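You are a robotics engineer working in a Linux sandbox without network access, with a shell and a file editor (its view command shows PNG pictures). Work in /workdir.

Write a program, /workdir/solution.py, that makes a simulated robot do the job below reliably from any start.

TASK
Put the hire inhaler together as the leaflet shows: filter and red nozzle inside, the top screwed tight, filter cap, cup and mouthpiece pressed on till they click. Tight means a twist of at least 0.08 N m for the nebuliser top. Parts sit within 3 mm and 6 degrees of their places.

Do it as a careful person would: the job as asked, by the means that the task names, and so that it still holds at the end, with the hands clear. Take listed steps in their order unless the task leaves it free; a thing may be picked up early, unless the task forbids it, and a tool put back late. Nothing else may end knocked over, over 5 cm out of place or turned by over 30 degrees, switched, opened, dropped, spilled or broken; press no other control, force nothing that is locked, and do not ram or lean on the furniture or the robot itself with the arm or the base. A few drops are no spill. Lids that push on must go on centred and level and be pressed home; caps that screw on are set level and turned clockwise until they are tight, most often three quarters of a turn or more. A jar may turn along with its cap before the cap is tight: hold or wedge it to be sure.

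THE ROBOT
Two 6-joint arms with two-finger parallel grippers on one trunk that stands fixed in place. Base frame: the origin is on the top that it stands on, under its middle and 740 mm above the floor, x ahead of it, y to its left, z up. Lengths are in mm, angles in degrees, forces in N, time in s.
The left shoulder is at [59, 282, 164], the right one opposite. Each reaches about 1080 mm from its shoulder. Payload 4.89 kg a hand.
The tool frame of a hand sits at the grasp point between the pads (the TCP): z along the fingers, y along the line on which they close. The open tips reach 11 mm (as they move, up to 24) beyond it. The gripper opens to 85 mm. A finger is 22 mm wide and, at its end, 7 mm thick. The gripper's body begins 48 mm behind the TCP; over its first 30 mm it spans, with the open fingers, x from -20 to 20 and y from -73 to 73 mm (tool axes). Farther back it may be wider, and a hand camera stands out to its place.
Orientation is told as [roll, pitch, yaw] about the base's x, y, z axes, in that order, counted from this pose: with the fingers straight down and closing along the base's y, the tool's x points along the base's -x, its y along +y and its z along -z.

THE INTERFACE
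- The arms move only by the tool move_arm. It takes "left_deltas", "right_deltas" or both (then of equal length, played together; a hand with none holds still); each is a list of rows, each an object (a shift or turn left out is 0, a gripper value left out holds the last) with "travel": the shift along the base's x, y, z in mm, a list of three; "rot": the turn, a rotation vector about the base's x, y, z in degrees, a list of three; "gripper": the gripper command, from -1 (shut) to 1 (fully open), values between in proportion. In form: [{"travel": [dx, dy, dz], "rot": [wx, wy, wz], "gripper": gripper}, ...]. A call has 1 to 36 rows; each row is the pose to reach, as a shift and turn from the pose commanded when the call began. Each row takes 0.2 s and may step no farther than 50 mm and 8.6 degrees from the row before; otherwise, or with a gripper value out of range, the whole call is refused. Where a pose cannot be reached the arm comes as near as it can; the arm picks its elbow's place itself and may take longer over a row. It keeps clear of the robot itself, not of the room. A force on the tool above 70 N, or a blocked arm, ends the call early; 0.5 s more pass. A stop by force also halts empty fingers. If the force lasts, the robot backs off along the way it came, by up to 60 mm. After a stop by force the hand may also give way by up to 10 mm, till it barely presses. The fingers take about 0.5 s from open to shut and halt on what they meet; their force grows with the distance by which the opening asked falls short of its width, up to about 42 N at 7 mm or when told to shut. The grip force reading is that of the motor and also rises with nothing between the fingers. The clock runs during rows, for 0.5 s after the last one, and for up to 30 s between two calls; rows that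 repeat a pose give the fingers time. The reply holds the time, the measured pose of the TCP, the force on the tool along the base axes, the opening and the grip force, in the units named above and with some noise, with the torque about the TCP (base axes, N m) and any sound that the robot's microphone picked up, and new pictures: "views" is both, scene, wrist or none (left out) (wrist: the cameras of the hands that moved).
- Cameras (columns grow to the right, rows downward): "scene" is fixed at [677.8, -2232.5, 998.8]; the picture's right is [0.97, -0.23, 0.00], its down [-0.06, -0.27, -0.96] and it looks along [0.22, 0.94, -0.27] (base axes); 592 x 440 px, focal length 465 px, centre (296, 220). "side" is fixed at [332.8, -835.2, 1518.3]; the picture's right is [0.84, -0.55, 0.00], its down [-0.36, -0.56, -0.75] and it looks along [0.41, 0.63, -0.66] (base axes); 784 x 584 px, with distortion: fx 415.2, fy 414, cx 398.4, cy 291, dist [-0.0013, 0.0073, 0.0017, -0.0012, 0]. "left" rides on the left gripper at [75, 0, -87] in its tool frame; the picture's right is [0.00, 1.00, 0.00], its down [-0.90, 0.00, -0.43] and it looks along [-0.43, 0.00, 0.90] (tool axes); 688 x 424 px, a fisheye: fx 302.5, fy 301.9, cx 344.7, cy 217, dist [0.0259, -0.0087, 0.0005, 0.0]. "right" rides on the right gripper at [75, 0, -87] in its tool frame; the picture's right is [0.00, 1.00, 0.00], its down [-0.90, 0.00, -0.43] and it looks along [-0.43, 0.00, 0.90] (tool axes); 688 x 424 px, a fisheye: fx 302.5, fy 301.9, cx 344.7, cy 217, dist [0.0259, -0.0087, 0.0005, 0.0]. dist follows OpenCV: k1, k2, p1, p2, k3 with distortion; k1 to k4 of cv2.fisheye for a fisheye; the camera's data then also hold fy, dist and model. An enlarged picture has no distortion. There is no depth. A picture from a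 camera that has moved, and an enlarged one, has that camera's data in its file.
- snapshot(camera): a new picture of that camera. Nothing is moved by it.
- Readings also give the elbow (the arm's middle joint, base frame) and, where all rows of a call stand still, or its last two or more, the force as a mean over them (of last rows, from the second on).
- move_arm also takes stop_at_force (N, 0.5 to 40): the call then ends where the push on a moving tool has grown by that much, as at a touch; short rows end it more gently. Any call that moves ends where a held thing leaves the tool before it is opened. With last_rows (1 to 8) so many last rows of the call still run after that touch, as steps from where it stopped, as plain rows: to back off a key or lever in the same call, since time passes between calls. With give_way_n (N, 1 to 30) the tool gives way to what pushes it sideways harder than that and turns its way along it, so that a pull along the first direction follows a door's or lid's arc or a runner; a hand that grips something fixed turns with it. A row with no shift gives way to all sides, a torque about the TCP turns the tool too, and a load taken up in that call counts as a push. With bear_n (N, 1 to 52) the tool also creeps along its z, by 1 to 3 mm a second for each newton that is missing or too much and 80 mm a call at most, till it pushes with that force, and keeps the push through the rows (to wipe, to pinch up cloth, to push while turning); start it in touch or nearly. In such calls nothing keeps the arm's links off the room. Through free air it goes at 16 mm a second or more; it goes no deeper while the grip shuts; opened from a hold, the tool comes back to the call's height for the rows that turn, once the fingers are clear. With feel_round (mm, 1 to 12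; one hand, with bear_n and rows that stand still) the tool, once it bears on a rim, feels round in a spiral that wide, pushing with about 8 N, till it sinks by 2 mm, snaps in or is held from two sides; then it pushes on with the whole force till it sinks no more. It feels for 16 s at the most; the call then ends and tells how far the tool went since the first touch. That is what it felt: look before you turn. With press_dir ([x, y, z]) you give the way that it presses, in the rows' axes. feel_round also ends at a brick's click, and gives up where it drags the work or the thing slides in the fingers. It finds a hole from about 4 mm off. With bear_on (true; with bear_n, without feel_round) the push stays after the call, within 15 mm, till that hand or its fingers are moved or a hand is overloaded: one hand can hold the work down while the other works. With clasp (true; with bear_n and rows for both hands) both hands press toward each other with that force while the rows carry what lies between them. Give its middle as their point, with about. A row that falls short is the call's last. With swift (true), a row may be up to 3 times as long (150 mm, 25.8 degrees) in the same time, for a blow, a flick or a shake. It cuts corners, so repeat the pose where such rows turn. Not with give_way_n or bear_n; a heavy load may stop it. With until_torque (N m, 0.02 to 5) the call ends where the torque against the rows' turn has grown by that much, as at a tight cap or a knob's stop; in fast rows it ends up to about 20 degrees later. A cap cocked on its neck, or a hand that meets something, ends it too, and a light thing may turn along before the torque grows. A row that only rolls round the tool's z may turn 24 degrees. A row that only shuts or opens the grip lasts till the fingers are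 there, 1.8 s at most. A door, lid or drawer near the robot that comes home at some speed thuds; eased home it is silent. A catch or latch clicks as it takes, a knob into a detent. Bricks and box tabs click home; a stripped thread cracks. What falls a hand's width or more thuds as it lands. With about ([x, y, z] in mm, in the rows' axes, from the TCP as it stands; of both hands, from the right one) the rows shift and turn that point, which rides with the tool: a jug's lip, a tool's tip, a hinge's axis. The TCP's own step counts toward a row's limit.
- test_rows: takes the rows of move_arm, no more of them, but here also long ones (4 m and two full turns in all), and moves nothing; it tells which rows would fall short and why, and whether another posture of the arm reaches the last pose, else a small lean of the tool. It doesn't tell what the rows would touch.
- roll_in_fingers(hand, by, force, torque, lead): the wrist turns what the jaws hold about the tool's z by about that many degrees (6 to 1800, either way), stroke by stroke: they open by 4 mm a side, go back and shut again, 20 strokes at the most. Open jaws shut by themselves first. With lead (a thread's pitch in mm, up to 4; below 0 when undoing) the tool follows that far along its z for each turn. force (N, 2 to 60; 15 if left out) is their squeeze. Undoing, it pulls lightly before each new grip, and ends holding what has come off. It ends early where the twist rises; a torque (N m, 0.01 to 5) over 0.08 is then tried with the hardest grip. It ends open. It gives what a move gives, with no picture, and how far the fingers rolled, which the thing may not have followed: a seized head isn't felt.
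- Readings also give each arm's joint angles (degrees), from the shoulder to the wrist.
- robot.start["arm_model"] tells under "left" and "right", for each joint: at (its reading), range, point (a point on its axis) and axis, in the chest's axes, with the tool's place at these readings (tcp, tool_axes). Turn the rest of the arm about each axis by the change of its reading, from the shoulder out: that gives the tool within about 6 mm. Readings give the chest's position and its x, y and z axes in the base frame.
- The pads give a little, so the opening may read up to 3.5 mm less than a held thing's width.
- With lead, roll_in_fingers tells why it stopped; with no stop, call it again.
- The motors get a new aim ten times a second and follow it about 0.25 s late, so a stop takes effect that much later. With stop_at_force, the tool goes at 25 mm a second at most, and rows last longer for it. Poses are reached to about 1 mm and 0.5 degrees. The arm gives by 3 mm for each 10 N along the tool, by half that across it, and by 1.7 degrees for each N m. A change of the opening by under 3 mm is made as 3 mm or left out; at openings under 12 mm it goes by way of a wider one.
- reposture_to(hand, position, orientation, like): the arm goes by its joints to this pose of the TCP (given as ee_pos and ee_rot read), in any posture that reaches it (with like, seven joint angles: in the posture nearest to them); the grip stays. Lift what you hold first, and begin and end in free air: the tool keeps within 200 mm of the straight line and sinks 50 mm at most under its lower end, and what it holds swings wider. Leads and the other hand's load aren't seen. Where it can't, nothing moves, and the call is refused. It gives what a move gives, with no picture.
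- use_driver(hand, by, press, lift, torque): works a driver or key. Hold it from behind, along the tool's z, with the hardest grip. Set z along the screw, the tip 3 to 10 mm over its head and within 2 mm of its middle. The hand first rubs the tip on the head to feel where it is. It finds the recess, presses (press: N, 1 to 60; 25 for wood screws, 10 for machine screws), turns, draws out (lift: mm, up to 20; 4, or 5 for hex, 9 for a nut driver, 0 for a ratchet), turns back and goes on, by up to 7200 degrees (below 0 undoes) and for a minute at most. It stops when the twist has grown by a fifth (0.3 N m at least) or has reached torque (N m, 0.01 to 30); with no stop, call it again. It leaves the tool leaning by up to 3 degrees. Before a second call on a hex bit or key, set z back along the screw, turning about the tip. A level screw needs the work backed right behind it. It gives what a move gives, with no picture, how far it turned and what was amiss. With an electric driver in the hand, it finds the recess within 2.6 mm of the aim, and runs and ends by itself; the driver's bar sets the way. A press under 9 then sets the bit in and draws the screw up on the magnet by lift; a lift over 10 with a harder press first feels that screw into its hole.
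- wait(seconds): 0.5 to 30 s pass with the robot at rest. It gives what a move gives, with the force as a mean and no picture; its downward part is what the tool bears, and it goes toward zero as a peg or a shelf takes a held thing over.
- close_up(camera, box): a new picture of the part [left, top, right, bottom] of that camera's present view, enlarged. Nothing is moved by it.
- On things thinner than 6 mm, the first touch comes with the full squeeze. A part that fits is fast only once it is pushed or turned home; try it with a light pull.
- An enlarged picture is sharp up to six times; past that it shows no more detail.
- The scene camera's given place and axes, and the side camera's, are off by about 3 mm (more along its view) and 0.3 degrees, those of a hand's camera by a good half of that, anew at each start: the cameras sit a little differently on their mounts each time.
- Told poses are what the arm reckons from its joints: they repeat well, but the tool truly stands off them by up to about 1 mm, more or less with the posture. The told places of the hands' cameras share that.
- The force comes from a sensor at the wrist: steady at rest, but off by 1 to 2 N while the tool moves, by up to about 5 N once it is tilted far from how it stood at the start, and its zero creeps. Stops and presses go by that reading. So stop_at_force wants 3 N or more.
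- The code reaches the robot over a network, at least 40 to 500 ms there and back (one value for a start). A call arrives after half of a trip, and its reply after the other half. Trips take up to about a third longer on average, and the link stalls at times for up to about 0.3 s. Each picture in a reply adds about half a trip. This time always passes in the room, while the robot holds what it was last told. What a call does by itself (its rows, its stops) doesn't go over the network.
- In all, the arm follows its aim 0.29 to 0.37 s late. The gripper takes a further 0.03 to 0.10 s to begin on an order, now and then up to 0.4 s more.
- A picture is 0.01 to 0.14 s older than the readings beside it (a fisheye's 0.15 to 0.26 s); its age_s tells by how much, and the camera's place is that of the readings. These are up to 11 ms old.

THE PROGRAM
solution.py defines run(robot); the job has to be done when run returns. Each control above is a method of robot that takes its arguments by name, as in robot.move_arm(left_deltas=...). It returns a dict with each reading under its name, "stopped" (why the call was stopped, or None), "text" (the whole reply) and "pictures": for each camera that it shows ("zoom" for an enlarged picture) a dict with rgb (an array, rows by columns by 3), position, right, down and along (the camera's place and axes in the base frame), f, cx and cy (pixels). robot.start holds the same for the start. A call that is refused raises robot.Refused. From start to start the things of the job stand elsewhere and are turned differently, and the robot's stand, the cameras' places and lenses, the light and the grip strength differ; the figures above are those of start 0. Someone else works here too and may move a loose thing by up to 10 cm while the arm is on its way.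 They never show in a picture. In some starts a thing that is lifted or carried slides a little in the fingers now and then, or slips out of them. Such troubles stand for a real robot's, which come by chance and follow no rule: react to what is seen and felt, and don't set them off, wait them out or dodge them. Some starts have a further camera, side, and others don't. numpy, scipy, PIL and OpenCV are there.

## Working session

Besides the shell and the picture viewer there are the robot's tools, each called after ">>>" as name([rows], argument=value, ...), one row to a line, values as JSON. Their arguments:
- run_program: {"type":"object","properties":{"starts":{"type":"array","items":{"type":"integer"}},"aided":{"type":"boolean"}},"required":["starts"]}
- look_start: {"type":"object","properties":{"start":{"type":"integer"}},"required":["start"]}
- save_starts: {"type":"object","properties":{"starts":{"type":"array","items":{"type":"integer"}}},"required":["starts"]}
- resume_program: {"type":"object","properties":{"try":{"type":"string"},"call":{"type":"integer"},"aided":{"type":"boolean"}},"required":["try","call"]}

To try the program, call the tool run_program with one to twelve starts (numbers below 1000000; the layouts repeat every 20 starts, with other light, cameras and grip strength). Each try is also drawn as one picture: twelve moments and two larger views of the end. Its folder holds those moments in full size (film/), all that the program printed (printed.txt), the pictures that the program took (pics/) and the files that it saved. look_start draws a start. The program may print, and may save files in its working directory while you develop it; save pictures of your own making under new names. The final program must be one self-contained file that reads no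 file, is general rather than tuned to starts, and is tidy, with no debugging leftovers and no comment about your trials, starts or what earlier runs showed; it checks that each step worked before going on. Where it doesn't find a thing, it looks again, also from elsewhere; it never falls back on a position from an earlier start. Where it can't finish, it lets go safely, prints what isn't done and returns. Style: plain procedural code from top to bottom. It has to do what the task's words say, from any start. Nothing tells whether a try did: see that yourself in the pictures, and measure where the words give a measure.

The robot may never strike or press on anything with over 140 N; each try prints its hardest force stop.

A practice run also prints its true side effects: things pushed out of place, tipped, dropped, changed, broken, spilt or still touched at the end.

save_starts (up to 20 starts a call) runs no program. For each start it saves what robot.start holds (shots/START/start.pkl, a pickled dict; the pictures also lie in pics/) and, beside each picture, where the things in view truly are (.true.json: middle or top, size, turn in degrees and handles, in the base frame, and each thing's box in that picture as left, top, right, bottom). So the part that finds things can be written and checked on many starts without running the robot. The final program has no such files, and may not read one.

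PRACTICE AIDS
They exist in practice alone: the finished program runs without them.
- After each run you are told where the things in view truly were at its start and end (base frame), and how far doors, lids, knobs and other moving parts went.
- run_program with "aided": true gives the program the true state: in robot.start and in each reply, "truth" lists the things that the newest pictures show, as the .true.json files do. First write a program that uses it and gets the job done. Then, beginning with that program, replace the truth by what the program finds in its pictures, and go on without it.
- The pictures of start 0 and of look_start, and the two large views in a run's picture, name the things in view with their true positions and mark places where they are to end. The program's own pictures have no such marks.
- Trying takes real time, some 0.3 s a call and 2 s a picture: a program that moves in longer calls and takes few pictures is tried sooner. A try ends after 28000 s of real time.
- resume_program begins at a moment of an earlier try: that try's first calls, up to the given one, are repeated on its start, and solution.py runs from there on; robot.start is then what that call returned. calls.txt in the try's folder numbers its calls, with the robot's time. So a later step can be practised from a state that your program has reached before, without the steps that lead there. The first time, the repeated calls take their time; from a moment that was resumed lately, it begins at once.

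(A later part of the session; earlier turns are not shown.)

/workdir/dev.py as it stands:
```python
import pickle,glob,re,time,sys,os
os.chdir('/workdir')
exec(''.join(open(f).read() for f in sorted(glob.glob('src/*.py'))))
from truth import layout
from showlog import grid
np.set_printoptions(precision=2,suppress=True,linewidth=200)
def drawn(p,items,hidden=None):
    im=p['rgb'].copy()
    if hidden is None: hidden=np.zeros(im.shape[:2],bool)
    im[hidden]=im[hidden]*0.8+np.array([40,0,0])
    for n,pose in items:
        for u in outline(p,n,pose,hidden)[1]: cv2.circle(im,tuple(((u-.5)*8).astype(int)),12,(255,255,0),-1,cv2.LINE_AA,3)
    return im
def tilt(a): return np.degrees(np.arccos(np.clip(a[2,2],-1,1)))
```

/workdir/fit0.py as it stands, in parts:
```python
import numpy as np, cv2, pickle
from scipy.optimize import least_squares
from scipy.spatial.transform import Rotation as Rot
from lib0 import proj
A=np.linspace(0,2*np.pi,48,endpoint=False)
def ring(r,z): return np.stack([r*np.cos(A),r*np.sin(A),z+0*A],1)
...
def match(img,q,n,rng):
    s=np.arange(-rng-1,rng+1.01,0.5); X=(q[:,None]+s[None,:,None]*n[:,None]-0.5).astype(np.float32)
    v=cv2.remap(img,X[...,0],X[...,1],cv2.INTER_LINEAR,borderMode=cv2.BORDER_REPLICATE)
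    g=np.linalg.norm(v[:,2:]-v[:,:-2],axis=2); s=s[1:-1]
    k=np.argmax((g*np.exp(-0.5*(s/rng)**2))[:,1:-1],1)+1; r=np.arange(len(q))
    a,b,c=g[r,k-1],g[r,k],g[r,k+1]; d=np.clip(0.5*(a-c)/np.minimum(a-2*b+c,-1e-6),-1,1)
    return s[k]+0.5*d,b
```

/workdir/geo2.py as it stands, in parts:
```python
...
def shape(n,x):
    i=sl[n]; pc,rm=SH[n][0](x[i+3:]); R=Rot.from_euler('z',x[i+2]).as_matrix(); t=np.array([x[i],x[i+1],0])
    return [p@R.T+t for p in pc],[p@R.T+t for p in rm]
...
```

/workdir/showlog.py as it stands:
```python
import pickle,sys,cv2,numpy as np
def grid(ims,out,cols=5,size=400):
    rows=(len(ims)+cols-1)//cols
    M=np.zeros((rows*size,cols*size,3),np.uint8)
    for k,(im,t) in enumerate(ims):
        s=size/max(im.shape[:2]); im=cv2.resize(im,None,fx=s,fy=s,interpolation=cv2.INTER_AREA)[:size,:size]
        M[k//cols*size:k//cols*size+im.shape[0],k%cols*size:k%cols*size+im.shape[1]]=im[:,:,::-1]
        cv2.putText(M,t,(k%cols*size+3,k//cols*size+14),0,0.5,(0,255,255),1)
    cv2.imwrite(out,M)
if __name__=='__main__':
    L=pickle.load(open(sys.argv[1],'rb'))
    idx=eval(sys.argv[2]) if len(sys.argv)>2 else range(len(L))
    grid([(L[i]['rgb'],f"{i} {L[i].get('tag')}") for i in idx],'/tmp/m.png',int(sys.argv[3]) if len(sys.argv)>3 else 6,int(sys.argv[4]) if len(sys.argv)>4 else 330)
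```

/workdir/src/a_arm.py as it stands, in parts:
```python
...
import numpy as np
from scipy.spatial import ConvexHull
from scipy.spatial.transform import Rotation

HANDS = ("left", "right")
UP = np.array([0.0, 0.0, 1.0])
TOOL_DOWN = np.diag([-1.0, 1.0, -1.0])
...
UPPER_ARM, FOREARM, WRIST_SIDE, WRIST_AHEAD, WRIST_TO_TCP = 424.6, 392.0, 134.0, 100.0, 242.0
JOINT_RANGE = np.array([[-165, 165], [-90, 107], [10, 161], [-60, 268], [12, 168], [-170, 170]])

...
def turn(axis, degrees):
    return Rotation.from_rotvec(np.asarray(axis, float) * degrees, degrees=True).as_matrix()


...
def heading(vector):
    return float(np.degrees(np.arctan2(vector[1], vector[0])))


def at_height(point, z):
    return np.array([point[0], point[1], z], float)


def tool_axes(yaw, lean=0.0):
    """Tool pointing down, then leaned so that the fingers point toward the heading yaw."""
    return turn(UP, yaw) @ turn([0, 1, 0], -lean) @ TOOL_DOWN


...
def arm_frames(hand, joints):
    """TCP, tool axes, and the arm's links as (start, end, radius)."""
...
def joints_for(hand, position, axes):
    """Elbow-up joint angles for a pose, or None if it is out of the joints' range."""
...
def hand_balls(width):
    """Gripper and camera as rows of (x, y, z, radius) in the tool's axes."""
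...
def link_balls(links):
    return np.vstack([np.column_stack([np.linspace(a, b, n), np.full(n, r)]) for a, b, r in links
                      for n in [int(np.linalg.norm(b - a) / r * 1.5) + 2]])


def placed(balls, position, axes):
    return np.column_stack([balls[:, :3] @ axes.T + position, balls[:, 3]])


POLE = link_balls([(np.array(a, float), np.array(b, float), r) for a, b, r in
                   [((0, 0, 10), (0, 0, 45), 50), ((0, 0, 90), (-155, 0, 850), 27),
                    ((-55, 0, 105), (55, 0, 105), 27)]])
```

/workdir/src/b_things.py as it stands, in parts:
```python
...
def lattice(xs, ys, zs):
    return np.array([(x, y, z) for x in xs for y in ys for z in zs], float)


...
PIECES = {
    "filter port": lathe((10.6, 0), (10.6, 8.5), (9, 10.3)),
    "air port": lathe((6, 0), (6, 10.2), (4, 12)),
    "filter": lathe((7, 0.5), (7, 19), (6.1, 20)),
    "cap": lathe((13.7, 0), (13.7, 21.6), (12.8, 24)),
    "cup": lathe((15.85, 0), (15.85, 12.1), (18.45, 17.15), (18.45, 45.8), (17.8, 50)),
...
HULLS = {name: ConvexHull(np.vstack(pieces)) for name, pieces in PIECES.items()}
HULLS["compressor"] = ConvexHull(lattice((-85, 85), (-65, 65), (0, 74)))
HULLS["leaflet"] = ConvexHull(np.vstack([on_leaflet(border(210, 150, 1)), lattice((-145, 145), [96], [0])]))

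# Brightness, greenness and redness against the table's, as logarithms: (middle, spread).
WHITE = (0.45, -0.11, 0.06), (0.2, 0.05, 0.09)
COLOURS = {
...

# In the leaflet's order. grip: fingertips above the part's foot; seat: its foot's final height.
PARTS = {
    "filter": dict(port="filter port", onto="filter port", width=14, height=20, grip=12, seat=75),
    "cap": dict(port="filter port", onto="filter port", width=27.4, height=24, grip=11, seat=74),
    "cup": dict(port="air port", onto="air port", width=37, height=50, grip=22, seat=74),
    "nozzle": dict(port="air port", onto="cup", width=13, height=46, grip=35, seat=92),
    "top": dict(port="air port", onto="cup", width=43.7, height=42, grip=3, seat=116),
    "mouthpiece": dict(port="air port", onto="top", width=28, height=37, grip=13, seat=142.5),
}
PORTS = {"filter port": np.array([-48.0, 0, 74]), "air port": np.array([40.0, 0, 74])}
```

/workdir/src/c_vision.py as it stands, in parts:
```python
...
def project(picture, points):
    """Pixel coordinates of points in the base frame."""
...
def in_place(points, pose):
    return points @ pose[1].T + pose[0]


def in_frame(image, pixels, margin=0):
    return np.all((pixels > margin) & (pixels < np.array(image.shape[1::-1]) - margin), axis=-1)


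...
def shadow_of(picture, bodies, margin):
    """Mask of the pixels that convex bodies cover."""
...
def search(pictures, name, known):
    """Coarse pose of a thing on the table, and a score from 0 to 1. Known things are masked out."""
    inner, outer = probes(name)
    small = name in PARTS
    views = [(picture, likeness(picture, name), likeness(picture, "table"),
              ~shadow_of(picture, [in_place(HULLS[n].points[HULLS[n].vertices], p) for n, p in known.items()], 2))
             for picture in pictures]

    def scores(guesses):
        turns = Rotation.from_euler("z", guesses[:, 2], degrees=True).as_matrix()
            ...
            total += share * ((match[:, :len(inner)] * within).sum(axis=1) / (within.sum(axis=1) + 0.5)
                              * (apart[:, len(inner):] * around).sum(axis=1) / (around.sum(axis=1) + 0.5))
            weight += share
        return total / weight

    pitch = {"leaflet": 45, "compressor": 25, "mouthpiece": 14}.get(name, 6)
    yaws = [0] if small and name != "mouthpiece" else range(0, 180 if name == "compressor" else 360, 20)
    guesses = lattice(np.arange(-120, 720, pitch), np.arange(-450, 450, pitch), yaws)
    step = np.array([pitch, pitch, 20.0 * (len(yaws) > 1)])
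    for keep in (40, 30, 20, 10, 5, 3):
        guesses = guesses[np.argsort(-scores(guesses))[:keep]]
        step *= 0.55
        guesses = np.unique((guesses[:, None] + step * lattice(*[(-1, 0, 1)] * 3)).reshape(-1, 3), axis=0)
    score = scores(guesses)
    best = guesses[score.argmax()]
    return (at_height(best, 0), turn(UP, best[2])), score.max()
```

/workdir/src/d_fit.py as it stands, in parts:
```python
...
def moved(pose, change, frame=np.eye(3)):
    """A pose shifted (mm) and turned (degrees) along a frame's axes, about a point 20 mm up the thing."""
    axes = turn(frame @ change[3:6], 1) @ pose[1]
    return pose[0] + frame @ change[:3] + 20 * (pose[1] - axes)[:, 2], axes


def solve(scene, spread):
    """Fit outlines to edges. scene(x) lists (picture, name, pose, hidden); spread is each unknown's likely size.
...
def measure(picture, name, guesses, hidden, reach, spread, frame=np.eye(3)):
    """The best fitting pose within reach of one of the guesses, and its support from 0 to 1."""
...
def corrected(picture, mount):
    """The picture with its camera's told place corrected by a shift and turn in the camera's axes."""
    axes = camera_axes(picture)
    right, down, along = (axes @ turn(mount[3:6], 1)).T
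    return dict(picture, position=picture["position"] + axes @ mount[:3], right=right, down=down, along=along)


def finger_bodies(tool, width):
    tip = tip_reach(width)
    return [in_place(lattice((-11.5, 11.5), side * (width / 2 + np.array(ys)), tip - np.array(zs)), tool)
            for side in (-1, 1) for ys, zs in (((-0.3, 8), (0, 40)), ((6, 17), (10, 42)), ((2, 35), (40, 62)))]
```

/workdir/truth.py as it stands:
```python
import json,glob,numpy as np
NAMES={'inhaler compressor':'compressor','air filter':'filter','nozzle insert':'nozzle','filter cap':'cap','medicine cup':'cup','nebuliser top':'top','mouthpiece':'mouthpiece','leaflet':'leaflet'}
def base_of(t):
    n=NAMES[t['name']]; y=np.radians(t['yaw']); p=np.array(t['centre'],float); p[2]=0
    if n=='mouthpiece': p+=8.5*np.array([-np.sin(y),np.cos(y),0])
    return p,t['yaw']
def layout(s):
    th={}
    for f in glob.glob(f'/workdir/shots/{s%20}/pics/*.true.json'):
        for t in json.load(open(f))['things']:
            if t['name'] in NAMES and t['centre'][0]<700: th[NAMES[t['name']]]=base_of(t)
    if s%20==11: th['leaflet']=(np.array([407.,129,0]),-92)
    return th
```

View /tmp/a.png

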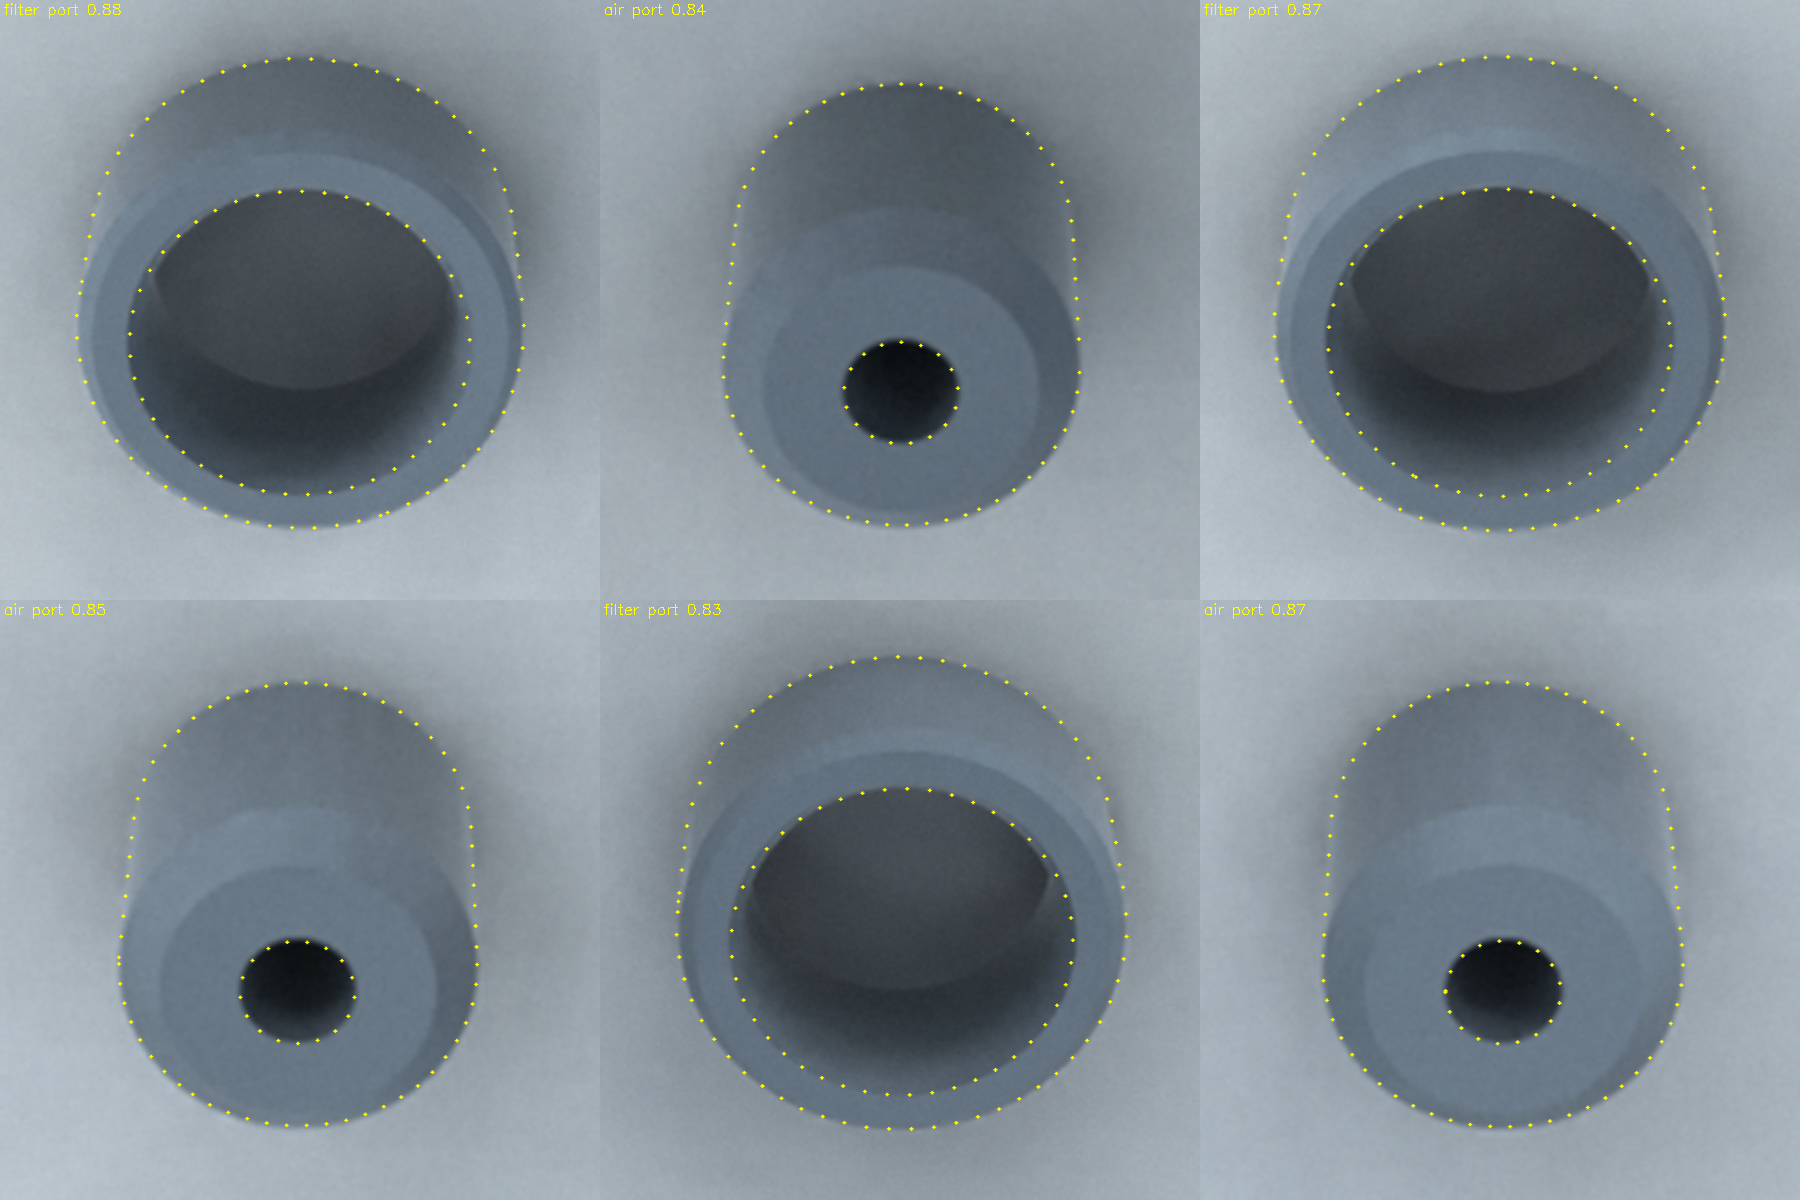

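```bash
cd /workdir; for r in 007 008 009; do echo "== $r"; sed -n '/^def run/,$p' runs/${r}_start0/solution.py | cut -c1-230; done; grep -h -m3 -i "stopped\|snap" runs/00[789]_start0/printed.txt | cut -c1-420 | head; python3 - <<'E'
from dev import *
L=pickle.load(open('runs/005_start0/log.pkl','rb'))
print(np.array([np.r_[(p['position']-p['tcp'][0])@p['tcp'][1],p['along']@p['tcp'][1]*57.3] for p in L[:12]]))
E
```

```text
== 007
def run(robot):
    note(robot.start); h='right'; Z=np.array([0,0,1.])
    print(robot.start.keys())
    grip(robot,h,56)
    p=pose(h)[0]; p[:2]=[331.7,96.8]
    go(robot,h,p+Z*1.5,down(30)); go(robot,h,p+Z*1.5,down(150))
    grip(robot,h,36)
    for i in range(30):
        r=note(robot.move_arm(right_deltas=[{'rot':[0,0,-5.]}]+[{'rot':[0,0,-10],'travel':[0,0,-0.07]}]*3)); show('turn',r)
        if abs(r['right_moment'][2])>0.25 or i==22: break
    tr(robot)
    grip(robot,h,60)
    go(robot,h,pose(h)[0]+60*Z,pose(h)[1])
    P=np.array([471.2,322.5,0]); T=np.array([331.7,96.8,0]); yaw=166
    path(robot,h,[(T+230*Z,down(60)),(T+230*Z,down(yaw)),(P+230*Z,down(yaw)),(P+100*Z,down(yaw))],grip=g_of(48))
    go(robot,h,P+(12+24)*Z,down(yaw))
    grip(robot,h,0); zg=pose(h)[0][2]
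    path(robot,h,[(P+230*Z,down(yaw)),(T+230*Z,down(152)),(T+(160+zg+5)*Z,down(152))])
    r=robot.snapshot(camera='right')
    r=note(robot.move_arm(right_deltas=[{'travel':[0,0,-d]} for d in np.linspace(0,25,12)[1:].tolist()],stop_at_force=4)); show('touch',r)
    print('bottom at',r[h+'_ee_pos'][2]-zg)
    for i in range(26):
        if abs(r[h+'_wrist_force'][2])>45: break
        r=step(robot,h,-1.5)
    grip(robot,h,45)
    go(robot,h,pose(h)[0]+60*Z,pose(h)[1]); go(robot,h,T+260*Z,pose(h)[1])
    tr(robot)
    P=np.array([200.4,-12,0]); T=np.array([290.5,18.9,0]); yaw=63
    path(robot,h,[(P+260*Z,down(yaw)),(P+100*Z,down(yaw))],grip=g_of(44))
    go(robot,h,P+(6+24)*Z,down(yaw),stop_at_force=10)
    grip(robot,h,0); zg=pose(h)[0][2]
    path(robot,h,[(P+200*Z,down(yaw)),(P+200*Z,down(153)),(T+200*Z,down(153)),(T+(98+zg+5)*Z,down(153))])
    r=robot.snapshot(camera='right')
    r=note(robot.move_arm(right_deltas=[{'travel':[0,0,-d]} for d in np.linspace(0,30,12)[1:].tolist()],stop_at_force=4)); show('touch',r)
    print('bottom at',r[h+'_ee_pos'][2]-zg)
    for i in range(26):
        if abs(r[h+'_wrist_force'][2])>45: break
        r=step(robot,h,-1.5)
    grip(robot,h,45)
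    go(robot,h,T+230*Z,pose(h)[1])
    tr(robot)
== 008
def run(robot):
    note(robot.start); h='right'; Z=np.array([0,0,1.])
    grip(robot,h,56)
    note(robot.move_arm(right_deltas=[{'travel':[0,0,2]}]))
    p=pose(h)[0]; p[:2]=[331.7,96.8]; p[2]=145
    go(robot,h,p,down(30)); go(robot,h,p,down(30))
    for i in range(2):
        r=note(robot.roll_in_fingers(hand=h,by=540,force=30,torque=0.15,lead=3)); show('roll',r)
        tr(robot)
    p=pose(h)[0]
    go(robot,h,p,down(100))
    grip(robot,h,0)
    for i in range(30):
        r=note(robot.move_arm(right_deltas=[{'rot':[0,0,-3]}]*3)); show('turn',r)
        if abs(r['right_moment'][2])>0.6: break
        if i%10==9: tr(robot)
    tr(robot)
    grip(robot,h,60)
    go(robot,h,pose(h)[0]+60*Z,pose(h)[1])
    P=np.array([200.4,-12,0]); T=np.array([290.5,19.1,0]); yaw=63
    path(robot,h,[(P+260*Z,down(yaw)),(P+100*Z,down(yaw))],grip=g_of(44))
    go(robot,h,P+(10+24)*Z,down(yaw),stop_at_force=10)
    grip(robot,h,0); zg=pose(h)[0][2]
    path(robot,h,[(P+200*Z,down(yaw)),(P+200*Z,down(153)),(T+200*Z,down(153)),(T+(98+zg+5)*Z,down(153))])
    r=note(robot.move_arm(right_deltas=[{'travel':[0,0,-d]} for d in np.linspace(0,30,12)[1:].tolist()],stop_at_force=15)); show('touch',r)
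    grip(robot,h,45)
    go(robot,h,T+132*Z,down(153))
    grip(robot,h,0)
    press(robot,h,50)
    tr(robot)
    P=np.array([471.2,322.5,0]); T=np.array([331.7,96.8,0]); yaw=166
    path(robot,h,[(pose(h)[0]*[1,1,0]+230*Z,down(153)),(T+230*Z,down(yaw)),(P+230*Z,down(yaw)),(P+100*Z,down(yaw))],grip=g_of(48))
    go(robot,h,P+(12+24)*Z,down(yaw))
    grip(robot,h,0); zg=pose(h)[0][2]
    path(robot,h,[(P+230*Z,down(yaw)),(T+230*Z,down(152)),(T+(160+zg+5)*Z,down(152))])
    r=note(robot.move_arm(right_deltas=[{'travel':[0,0,-d]} for d in np.linspace(0,25,12)[1:].tolist()],stop_at_force=18)); show('touch',r)
    grip(robot,h,45)
    go(robot,h,T+218*Z,down(152))
    grip(robot,h,0)
    press(robot,h,50)
    tr(robot)
== 009
def run(robot):
    note(robot.start); h='right'; Z=np.array([0,0,1.])
    T=np.array([331.6,96.9,0])
    R=down(140,-70); z=R[:,2]; H=T+96*Z-10*z
    path(robot,h,[(T+230*Z,pose(h)[1]),(T+230*Z,down(50)),(T+230*Z,down(140)),(H-100*z+80*Z,R),(H-70*z,R)],grip=g_of(65))
    zoom(robot,h,T+110*Z,60,'pre')
    r=go(robot,h,H,R,stop_at_force=8); show('in',r)
    r=grip(robot,h,28)
    zoom(robot,h,T+110*Z,60,'held')
    l='left'
    path(robot,l,[(T+420*Z,down(-15)),(T+230*Z,down(-15))],grip=g_of(58))
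    zoom(robot,l,T+140*Z,60,'left over')
    r=go(robot,l,T+144.5*Z,down(-15),stop_at_force=8); show('L',r,l)
    zoom(robot,h,T+120*Z,60,'both')
    r=grip(robot,l,0); show('L',r,l)
    tr(robot)
    for i in range(25):
        r=note(robot.move_arm(left_deltas=[{'rot':[0,0,-2]}]*3)); show('turn',r,l); print('      R',r['right_wrist_force'],r['right_moment'])
        if i%4==3: tr(robot)
        if abs(r['left_moment'][2])>0.7: break
    tr(robot)
    zoom(robot,h,T+120*Z,60,'both')
    z=robot.close_up(camera='side',box=[200,390,330,500])['pictures']['zoom']; LOG.append(z)
    z=robot.close_up(camera='scene',box=[70,220,180,305])['pictures']['zoom']; LOG.append(z)
    grip(robot,l,60); tr(robot)
    go(robot,l,T+330*Z,pose(l)[1])
    pickle.dump(LOG,open('log.pkl','wb'))
dict_keys(['stopped', 'text', 'time_s', 'left_ee_pos', 'left_ee_rot', 'left_wrist_force', 'left_mean force', 'left_moment', 'left_width', 'left_finger_force', 'left_joint angles', 'left_elbow', 'right_ee_pos', 'right_ee_rot', 'right_wrist_force', 'right_mean force', 'right_moment', 'right_width', 'right_finger_force', 'right_joint angles', 'right_elbow', "right joints allow a turn about the tool's z of", 'chest posit
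touch [331.7, 97.0, 192.1] [0.0, 0.2, 152.1] F [0.7, 0.0, 0.1] M [-0.04, 0.05, 0.01] w 27.9 41.8 stopped in row 7 (right hand): the force on the tool changed by as much as was asked; the commanded pose now lies on the row's line, as far along as the tool got ['stops so far: 2, the hardest at 106 N', "stopped in row 7 (right hand): the force on the tool changed by as much as was asked; the commanded pose now lies on t
step -1.5 [331.9, 96.8, 163.9] [-0.1, 0.0, 152.1] F [-2.7, -4.7, 23.5] M [-0.18, 0.13, 0.01] w 27.9 41.6 None ['heard: snap', 'stops so far: 2, the hardest at 106 N']
roll [331.6, 96.9, 142.9] [-0.2, 0.0, -37.3] F [0.9, 0.1, 0.3] M [0.0, 0.1, 0.02] w 65.3 0.0 the twist at the wrist rose to the torque asked for ['stops so far: 2, the hardest at 106 N', 'fingers rolled: 254.0', 'strokes: 4', 'stopped: the twist at the wrist rose to the torque asked for']
roll [331.4, 97.1, 143.4] [-0.1, 0.1, -44.5] F [0.6, 0.3, 0.1] M [-0.04, 0.07, 0.01] w 64.4 0.0 the twist at the wrist rose to the torque asked for ['stops so far: 2, the hardest at 106 N', 'fingers rolled: 0.0', 'strokes: 2', 'stopped: the twist at the wrist rose to the torque asked for']
touch [291.0, 19.0, 116.1] [-0.3, 0.1, 152.7] F [0.4, 0.2, 0.8] M [-0.03, 0.04, -0.02] w 27.6 42.1 stopped in row 11 (right hand): the force on the tool changed by as much as was asked; the commanded pose now lies on the row's line, as far along as the tool got ['stops so far: 2, the hardest at 106 N', "stopped in row 11 (right hand): the force on the tool changed by as much as was asked; the commanded pose now lies 
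[[ 75.34  -0.22 -88.04 -24.72   0.03  51.69]
 [ 75.52  -0.12 -88.24 -24.72   0.06  51.69]
 [ 75.28   0.9  -88.03 -24.65  -0.19  51.73]
 [ 75.86   0.26 -87.67 -24.78  -0.06  51.66]
 [ 74.8    0.27 -87.8  -24.54  -0.11  51.78]
 [ 75.35   0.78 -87.67 -24.64  -0.19  51.73]
 [ 74.55  -0.04 -87.77 -24.55  -0.03  51.78]
 [ 74.91   0.59 -87.8  -24.6   -0.12  51.75]
 [ 74.92  -0.27 -87.8  -24.62   0.1   51.74]
 [ 74.66   0.06 -88.03 -24.58  -0.01  51.76]
 [ 74.44  -0.09 -87.83 -24.58   0.02  51.76]
 [ 74.58   0.15 -87.64 -24.56  -0.03  51.77]]
```

```bash
cd /workdir; cat > src/e_move.py <<'E'


# ---------------------------------------------------------------- what is known while the job runs

READINGS = {}    # the newest readings
PLACES = {}      # name -> pose, as last seen, of each thing that is not in a hand
ATTACHED = []    # ports, and parts that sit on the compressor, in the order they came
HELD = {}        # hand -> (name, pose in the tool's axes)
CAMERAS = {}     # hand -> (a picture, the tool's pose at that moment)
MOUNTS = {}      # hand -> correction of its camera's told place
PARKED = {}      # hand -> joint angles from which it overlooks the table


class Trouble(Exception):
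    """A step did not work out."""


def other(hand):
    return HANDS[1 - HANDS.index(hand)]


def note(reply):
    READINGS.update(reply)
    return reply


def tool_pose(hand):
    axes = Rotation.from_euler("xyz", READINGS[hand + "_ee_rot"], degrees=True).as_matrix()
    return np.array(READINGS[hand + "_ee_pos"], float), axes @ TOOL_DOWN


def joints_of(hand):
    return np.delete(np.array(READINGS[hand + "_joint angles"], float), 2)


def opening(hand):
    return READINGS[hand + "_width"]


def chained(outer, inner):
    return in_place(inner[0], outer), outer[1] @ inner[1]


def inverse(pose):
    return -pose[0] @ pose[1], pose[1].T


def shifted(pose, vector):
    return pose[0] + vector, pose[1]


def tilt(pose):
    return np.degrees(np.arccos(np.clip(pose[1][2, 2], -1, 1)))


def yaw_of(pose):
    return heading(pose[1][:, 0])


# ---------------------------------------------------------------- keeping clear

def gaps(hand, joints, width, ignore=(), load=None, other_joints=None):
    """Clearance of the hand, the forearm and the upper arm (rows) from each obstacle (columns)."""
    position, axes, links = arm_frames(hand, joints)
    own = placed(hand_balls(width), position, axes)
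    if load:
        own = np.vstack([own, placed(placed(BALLS[load[0]], *load[1]), position, axes)])
    groups = [own, link_balls(links[4:]), link_balls(links[1:4])]
    balls = np.vstack(groups)
    far_position, far_axes, far_links = arm_frames(other(hand), joints_of(other(hand)) if other_joints is None else other_joints)
    far_hand = placed(hand_balls(opening(other(hand)) if other_joints is None else 40), far_position, far_axes)
    columns = [balls[:, 2] + 15]
    columns += [(cdist(balls[:, :3], solid[:, :3]) - solid[:, 3]).min(axis=1)
                for solid in (POLE, link_balls(far_links), far_hand, link_balls(links[:3]))]
    columns[-1][len(own):] = 999
    columns += [depth_outside(name, pose, balls[:, :3]) for name, pose in PLACES.items() if name not in ignore]
    starts = np.cumsum([0] + [len(group) for group in groups[:-1]])
    return np.minimum.reduceat(np.column_stack(columns) - balls[:, 3:], starts)


def depth_outside(name, pose, points):
    """Roughly how far points lie outside a thing's convex hull."""
    return (((points - pose[0]) @ pose[1]) @ FACES[name][:, :3].T + FACES[name][:, 3]).max(axis=1)


def risk(hand, poses, width, **scene):
    """0 where there is room for all these poses, more the tighter it gets, infinite if one is out of reach."""
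    worst = 0.0
    for pose in poses:
        joints = joints_for(hand, *pose)
        if joints is None:
            return np.inf
        gap = gaps(hand, joints, width, **scene)
        near_limit = np.maximum(0, 8 - np.minimum(joints - JOINT_RANGE[:, 0], JOINT_RANGE[:, 1] - joints))
        worst = max(worst, (np.maximum(0, 25 - gap) ** 2 + 40 * np.maximum(0, 6 - gap) ** 2).sum() + 20 * near_limit.sum())
    return worst


def roll_needed(hand, pose):
    joints = joints_for(hand, *pose)
    return 0 if joints is None else abs(joints[5] - joints_of(hand)[5])


def blocked_view(tool, point):
    """Whether the compressor or the leaflet stands between a hand's camera and a point."""
    line = np.linspace(in_place(CAMERA_ON_TOOL, tool), point, 12)[:-1]
    return any(depth_outside(name, PLACES[name], line).min() < 12 for name in ("compressor", "leaflet") if name in PLACES)


# ---------------------------------------------------------------- moving

def send(robot, hand, rows, **options):
    """Run rows of (shift, rotation vector). Returns why the call was stopped, or None."""
    deltas = [{"travel": [float(v) for v in shift], "rot": [float(v) for v in swing]} for shift, swing in rows]
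    stopped = note(robot.move_arm(**{hand + "_deltas": deltas}, **options))["stopped"]
    if hand in HELD and opening(hand) < 0.5 * PARTS[HELD[hand][0]]["width"] or stopped and "left the" in stopped:
        raise Trouble("a part has slipped out of the fingers")
    return stopped


def follow(robot, hand, poses, **options):
    """Move through poses, in rows as short as the arm needs them."""
    origin, facing = position, axes = tool_pose(hand)
    steps = []
    for goal, goal_axes in poses:
        swing = Rotation.from_matrix(goal_axes @ axes.T).as_rotvec(degrees=True)
        count = int(max(np.linalg.norm(goal - position) / 45, np.linalg.norm(swing) / 8.3)) + 1
        steps += [(position + (goal - position) * t, turn(swing, t) @ axes) for t in np.arange(1, count + 1) / count]
        position, axes = goal, goal_axes
    for first in range(0, len(steps), 20):
        batch = steps[first:first + 20]
        rows = [(p - origin, Rotation.from_matrix(a @ facing.T).as_rotvec(degrees=True)) for p, a in batch]
        stopped = send(robot, hand, rows + rows[-1:], **options)
        if stopped:
            return stopped
        origin, facing = batch[-1]
    return None


def shift(robot, hand, vector, pitch=30.0, **options):
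    """Move straight by a vector, in rows of about pitch mm."""
    count = min(int(np.linalg.norm(vector) / pitch) + 1, 35)
    rows = [(vector * k / count, (0, 0, 0)) for k in range(1, count + 1)]
    return send(robot, hand, rows + rows[-1:], **options)


def set_opening(robot, hand, width):
    note(robot.move_arm(**{hand + "_deltas": [{"gripper": float(np.clip(width / 42.5 - 1, -1, 1))}] * 2}))


def swing_between(hand, start, end):
    """Joint angles on the way from start to end, about one row apart."""
    fine = np.linspace(start, end, 13)
    frames = [arm_frames(hand, joints)[:2] for joints in fine]
    rows = sum(max(np.linalg.norm(b[0] - a[0]) / 40, np.degrees(Rotation.from_matrix(b[1] @ a[1].T).magnitude()) / 7.5)
               for a, b in zip(frames, frames[1:]))
    return list(np.linspace(start, end, int(rows) + 2)[1:])


def travel(robot, hand, goal):
    """Go up, across and down to a pose, at the lowest height that keeps clear of everything."""
    first, last = joints_of(hand), joints_for(hand, *goal)
    if last is None:
        raise Trouble("a pose is out of reach")
    start, scene = arm_frames(hand, first)[:2], dict(width=opening(hand), load=HELD.get(hand))
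    needed = np.minimum(np.minimum(gaps(hand, first, **scene), gaps(hand, last, **scene)) - 3, 18)
    best = -np.inf, None
    for height in np.arange(min(start[0][2], goal[0][2]), 620, 30):
        up, down = ([joints_for(hand, at_height(position, z), axes)
                     for z in np.linspace(position[2], max(height, position[2]), int(max(height - position[2], 0) / 40) + 2)]
                    for position, axes in (start, goal))
        if any(joints is None for joints in up + down):
            continue
        way = up[1:] + swing_between(hand, up[-1], down[-1]) + down[-2::-1]
        room = min((gaps(hand, joints, **scene) - needed).min() for joints in way)
        if room > best[0] + 1:
            best = room, way
        if room >= 0:
            break
    if best[0] < -10:
        raise Trouble("there is no clear way")
    if follow(robot, hand, [arm_frames(hand, joints)[:2] for joints in best[1][:-1]] + [goal]):
        raise Trouble("the arm met something on its way")
    if np.linalg.norm(tool_pose(hand)[0] - goal[0]) > 5:
        raise Trouble("the arm fell short of its pose")


def rise_from_start(robot, hand):
    """Fold the arm up and back, which is clear of the table wherever the things stand."""
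    start = joints_of(hand)
    raised = np.array([start[0], start[1], 40 - start[1], 40, 90, start[5]])
    parked = np.array([start[0], -25, 65, 40, 90, start[5]])
    position = arm_frames(hand, parked)[0]
    parked[4:] = joints_for(hand, position, tool_axes(heading([280, 0, 0] - position), 5))[4:]
    way = swing_between(hand, start, raised) + swing_between(hand, raised, parked)
    follow(robot, hand, [arm_frames(hand, joints)[:2] for joints in way])
    PARKED[hand] = parked


def is_parked(hand):
    return np.abs(joints_of(hand) - PARKED[hand]).max() < 3


def park(robot, hand):
    if not is_parked(hand):
        travel(robot, hand, arm_frames(hand, PARKED[hand])[:2])
E
cat > src/f_look.py <<'E'


# ---------------------------------------------------------------- looking

def wide_picture(robot, hand):
    picture = robot.snapshot(camera=hand)["pictures"][hand]
    CAMERAS[hand] = picture, tool_pose(hand)
    return corrected(picture, MOUNTS.get(hand, np.zeros(6)))


def close_picture(robot, hand, point, radius):
    """An enlarged picture around a point, or None if the camera does not see it."""
    note(robot.wait(seconds=0.5))
    earlier, tool = CAMERAS[hand]
    then = in_place(in_place(point, inverse(tool_pose(hand))), tool)
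    middle = project(earlier, then)
    if not in_frame(earlier["rgb"], middle, 8):
        return None
    half = np.clip(earlier["f"] * radius / np.linalg.norm(then - earlier["position"]), 58, 200)
    corner = np.clip(middle - half, 0, np.array(earlier["rgb"].shape[1::-1]) - 2 * half)
    picture = robot.close_up(camera=hand, box=[int(v) for v in (*corner, *(corner + 2 * half))])["pictures"]["zoom"]
    return corrected(picture, MOUNTS.get(hand, np.zeros(6)))


def body_of(name, pose):
    return in_place(HULLS[name].points[HULLS[name].vertices], pose)


def cover_of(picture, hand, name):
    """Mask of what may stand in front of a thing: fingers, the held part, and the things above or beside it."""
    bodies = finger_bodies(tool_pose(hand), opening(hand))
    if hand in HELD and HELD[hand][0] != name:
        bodies += [in_place(piece, chained(tool_pose(hand), HELD[hand][1])) for piece in PIECES[HELD[hand][0]]]
    if name in ATTACHED:
        bodies += [body_of(n, PLACES[n]) for n in ATTACHED[ATTACHED.index(name) + 1:] if n in PARTS]
    elif name in PLACES and "compressor" in PLACES:
        bodies.append(body_of("compressor", PLACES["compressor"]))
    return shadow_of(picture, bodies, 3)


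def turned_guesses(name, pose):
    """The pose at every turn about its axis that looks different."""
    return [(pose[0], pose[1] @ turn(UP, yaw)) for yaw in range(0, PARTS[name].get("period", 1), 15)]


def landmarks():
    """The uppermost thing at each port."""
    return [[n for n in ATTACHED if n == port or n in PARTS and PARTS[n]["port"] == port and n not in ("filter", "nozzle")][-1]
            for port in PORTS]


def move_compressor(pose):
    change = chained(pose, inverse(PLACES["compressor"]))
    for name in ["compressor", *ATTACHED]:
        PLACES[name] = chained(change, PLACES[name])


def compressor_between(filter_port, air_port):
    axes = turn(UP, heading(air_port - filter_port))
    return at_height((filter_port + air_port) / 2 - axes @ sum(PORTS.values()) / 2, 0), axes


def confirm_compressor(robot, hand, pose):
    """Check a rough pose against what stands at the two ports, either way round."""
    picture = close_picture(robot, hand, at_height(pose[0], 95), 95)
    for flip in (0, 180) if picture else ():
        move_compressor((pose[0], pose[1] @ turn(UP, flip)))
        fits = [measure(picture, name, [PLACES[name]], cover_of(picture, hand, name), 14, (3, 3, 0, 0, 0, 0))
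                for name in landmarks()]
        ends = [fit[0][0] for fit in fits]
        if min(fit[1] for fit in fits) > SEEN and abs(np.linalg.norm((ends[1] - ends[0])[:2]) - 88) < 3:
            move_compressor(compressor_between(*ends))
            return True
    return False


def confirm_part(robot, hand, name, pose, reach=22):
    """Measure a loose part near a rough pose, and note where it stands."""
    picture = close_picture(robot, hand, in_place(20 * UP, pose), 55)
    if picture is None:
        return False
    PLACES[name] = pose
    spread = (3, 3, 0, 0, 0, 10 * ("period" in PARTS[name]))
    pose, support = measure(picture, name, turned_guesses(name, pose), cover_of(picture, hand, name), reach, spread)
    if support > SEEN:
        PLACES[name] = pose
    return support > SEEN


def find_in_view(robot, names):
    """Look for things with both hand cameras from where they are. Returns the names still missing."""
    pictures = {hand: wide_picture(robot, hand) for hand in HANDS}
    missing = list(names)
    for name in names:
        known = {n: p for n, p in PLACES.items() if n not in missing and n not in ATTACHED}
        for pose, score in search(list(pictures.values()), name, known):
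            nearest = sorted(HANDS, key=lambda h: np.linalg.norm(pictures[h]["position"] - pose[0]))
            if name == "leaflet":
                views = [(p, np.zeros(p["rgb"].shape[:2], bool)) for p in pictures.values()]
                change, _ = solve(lambda x: [(p, name, moved(pose, x), hidden) for p, hidden in views], (8, 8, 0, 0, 0, 3))
                PLACES[name], found = moved(pose, change), score > 0.25
            elif name == "compressor":
                found = any(confirm_compressor(robot, hand, pose) for hand in nearest)
            else:
                found = any(confirm_part(robot, hand, name, pose) for hand in nearest)
            if found:
                missing.remove(name)
                break
    return missing


def find(robot, hand, names):
    """Find things anew: from where the hands are, from their parked poses, then from lower down all round."""
    names = find_in_view(robot, names)
    if names and not is_parked(hand):
        park(robot, hand)
        names = find_in_view(robot, names)
    for spot in ((300, 0), (150, -150), (150, 150), (450, 200), (450, -150)) if names else ():
        poses = [(h, (np.array([*spot, 340.0]), tool_axes(yaw))) for h in HANDS for yaw in range(0, 360, 30)]
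        hand, pose = min(poses, key=lambda p: risk(p[0], [p[1]], 85, other_joints=PARKED[other(p[0])]) + roll_needed(*p))
        park(robot, other(hand))
        travel(robot, hand, pose)
        names = find_in_view(robot, names)
        if not names:
            break
    if names:
        raise Trouble("could not find the " + " and the ".join(names))


def calibrate(robot, hand):
    """Find how the hand's camera sits on its mount, from the compressor's ports seen from several sides."""
    names = landmarks()
    middle = at_height(PLACES["compressor"][0], max(body_of(n, PLACES[n])[:, 2].max() for n in names))
    poses = [(middle + 75 * UP, tool_axes(yaw)) for yaw in range(0, 360, 15)]
    risks = [risk(hand, [pose], opening(hand)) for pose in poses]
    poses = sorted((p for p, r in zip(poses, risks) if r < min(risks) + 150), key=lambda p: roll_needed(hand, p))[:15]
    poses.sort(key=lambda p: joints_for(hand, *p)[5])
    if roll_needed(hand, poses[0]) > roll_needed(hand, poses[-1]):
        poses.reverse()
    views = []
    for pose in (poses[0], shifted(poses[len(poses) // 2], 60 * UP), poses[-1]):
        travel(robot, hand, pose)
        picture = close_picture(robot, hand, middle, 68)
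        for name in names if picture else ():
            hidden = cover_of(picture, hand, name)
            seen, support = measure(picture, name, [PLACES[name]], hidden, 12, (3, 3, 3, 0, 0, 0))
            if support > SEEN:
                views.append((picture, name, seen, hidden))
    if len(views) < 4:
        find(robot, hand, ["compressor"])
        raise Trouble("the compressor's ports were not where they had been")

    def ends(x):
        return [shifted(PLACES[name], np.append(x[6 + 2 * k:8 + 2 * k], 0)) for k, name in enumerate(names)]

    def misses(y):
        x = y * spread
        return np.concatenate([y] + [
            (project(corrected(picture, x), body_of(name, ends(x)[names.index(name)])) - project(picture, body_of(name, seen)))[::9].ravel()
            for picture, name, seen, _ in views])

    spread = np.array([2, 2, 3, 0.2, 0.2, 0.2, 5, 5, 5, 5])
    rough = least_squares(misses, np.zeros(10)).x * spread
    change, support = solve(lambda x: [(corrected(picture, rough + x), name, ends(rough + x)[names.index(name)], hidden)
                                       for picture, name, _, hidden in views], spread / 2)
    if support < SEEN:
        raise Trouble("the views of the compressor disagree")
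    MOUNTS[hand] = (rough + change)[:6]
    move_compressor(compressor_between(*(pose[0] for pose in ends(rough + change))))


def take_over(robot, hand):
    """Get the other arm out of the way and this one ready for fine work."""
    park(robot, other(hand))
    if hand not in MOUNTS:
        calibrate(robot, hand)


def check_stack(robot, hand, picture, name):
    """Measure something that sits on the compressor and shift the compressor's place to match."""
    if picture:
        spread = (3, 3, 0 if hand in MOUNTS else 3, 0, 0, 0)
        seen, support = measure(picture, name, [PLACES[name]], cover_of(picture, hand, name), 8, spread)
        if support > SEEN:
            if hand in MOUNTS:
                move_compressor(shifted(PLACES["compressor"], seen[0] - PLACES[name][0]))
            return True
    find(robot, hand, ["compressor"])
    return False
E
python3 - <<'E'
s=open('/workdir/src/a_arm.py').read()
s=s.replace("from scipy.spatial import ConvexHull\n","from scipy.optimize import least_squares\nfrom scipy.spatial import ConvexHull\nfrom scipy.spatial.distance import cdist\n")
s=s.replace("JOINT_RANGE =","CAMERA_ON_TOOL = np.array([75.0, 0.0, -87.0])\nJOINT_RANGE =")
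open('/workdir/src/a_arm.py','w').write(s)
s=open('/workdir/src/b_things.py').read()
s=s.replace('''
# Brightness, greenness''','''FACES = {name: np.unique(hull.equations.round(3), axis=0) for name, hull in HULLS.items()}
BALLS = {name: np.insert(hull.points[hull.vertices][::3], 3, 0, axis=1) for name, hull in HULLS.items()}
SEEN = 0.55    # share of an outline that has to lie on edges

# Brightness, greenness''')
s=s.replace('''# In the leaflet's order. grip: fingertips above the part's foot; seat: its foot's final height.''','''# In the leaflet's order. grip: fingertips above the part's foot. mouth, entered, seat: heights of its foot
# where it meets what takes it, where it has found its way in, and at the end. period: turn that looks the same.''')
a=s.index('PARTS = {'); b=s.index('PORTS = {')
s=s[:a]+'''PARTS = {
    "filter": dict(port="filter port", onto="filter port", width=14, height=20, grip=12, mouth=84, entered=82, seat=75),
    "cap": dict(port="filter port", onto="filter port", width=27.4, height=24, grip=11, mouth=95, entered=84, seat=74,
                period=180),
    "cup": dict(port="air port", onto="air port", width=37, height=50, grip=22, mouth=86, entered=83, seat=74),
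    "nozzle": dict(port="air port", onto="cup", width=13, height=46, grip=36, mouth=124, entered=96, seat=92),
    "top": dict(port="air port", onto="cup", width=43.7, height=42, grip=4, mouth=138, entered=122.3, seat=116),
    "mouthpiece": dict(port="air port", onto="top", width=28, height=37, grip=13, mouth=158, entered=155, seat=142.5,
                       period=360),
}
'''+s[b:]
open('/workdir/src/b_things.py','w').write(s)
s=open('/workdir/src/c_vision.py').read()
a=s.index('    step = np.array([pitch')
s=s[:a]+'''    rough = scores(guesses)
    for _ in range(3):
        best, step = guesses[np.argsort(-rough)[:40]], np.array([pitch, pitch, 20.0 * (len(yaws) > 1)])
        for keep in (30, 20, 10, 5, 3, 1):
            step *= 0.55
            best = np.unique((best[:, None] + step * lattice(*[(-1, 0, 1)] * 3)).reshape(-1, 3), axis=0)
            best = best[np.argsort(-scores(best))[:keep]]
        if scores(best)[0] < 0.08:
            return
        yield (at_height(best[0], 0), turn(UP, best[0, 2])), scores(best)[0]
        rough[np.linalg.norm(guesses[:, :2] - best[0, :2], axis=1) < 25 + 2 * pitch] = 0
'''
s=s.replace('"""Coarse pose of a thing on the table, and a score from 0 to 1. Known things are masked out."""','"""The likeliest rough poses of a thing on the table, with scores from 0 to 1. Known things are masked out."""')
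open('/workdir/src/c_vision.py','w').write(s)
E
```

```text
(no output)
```

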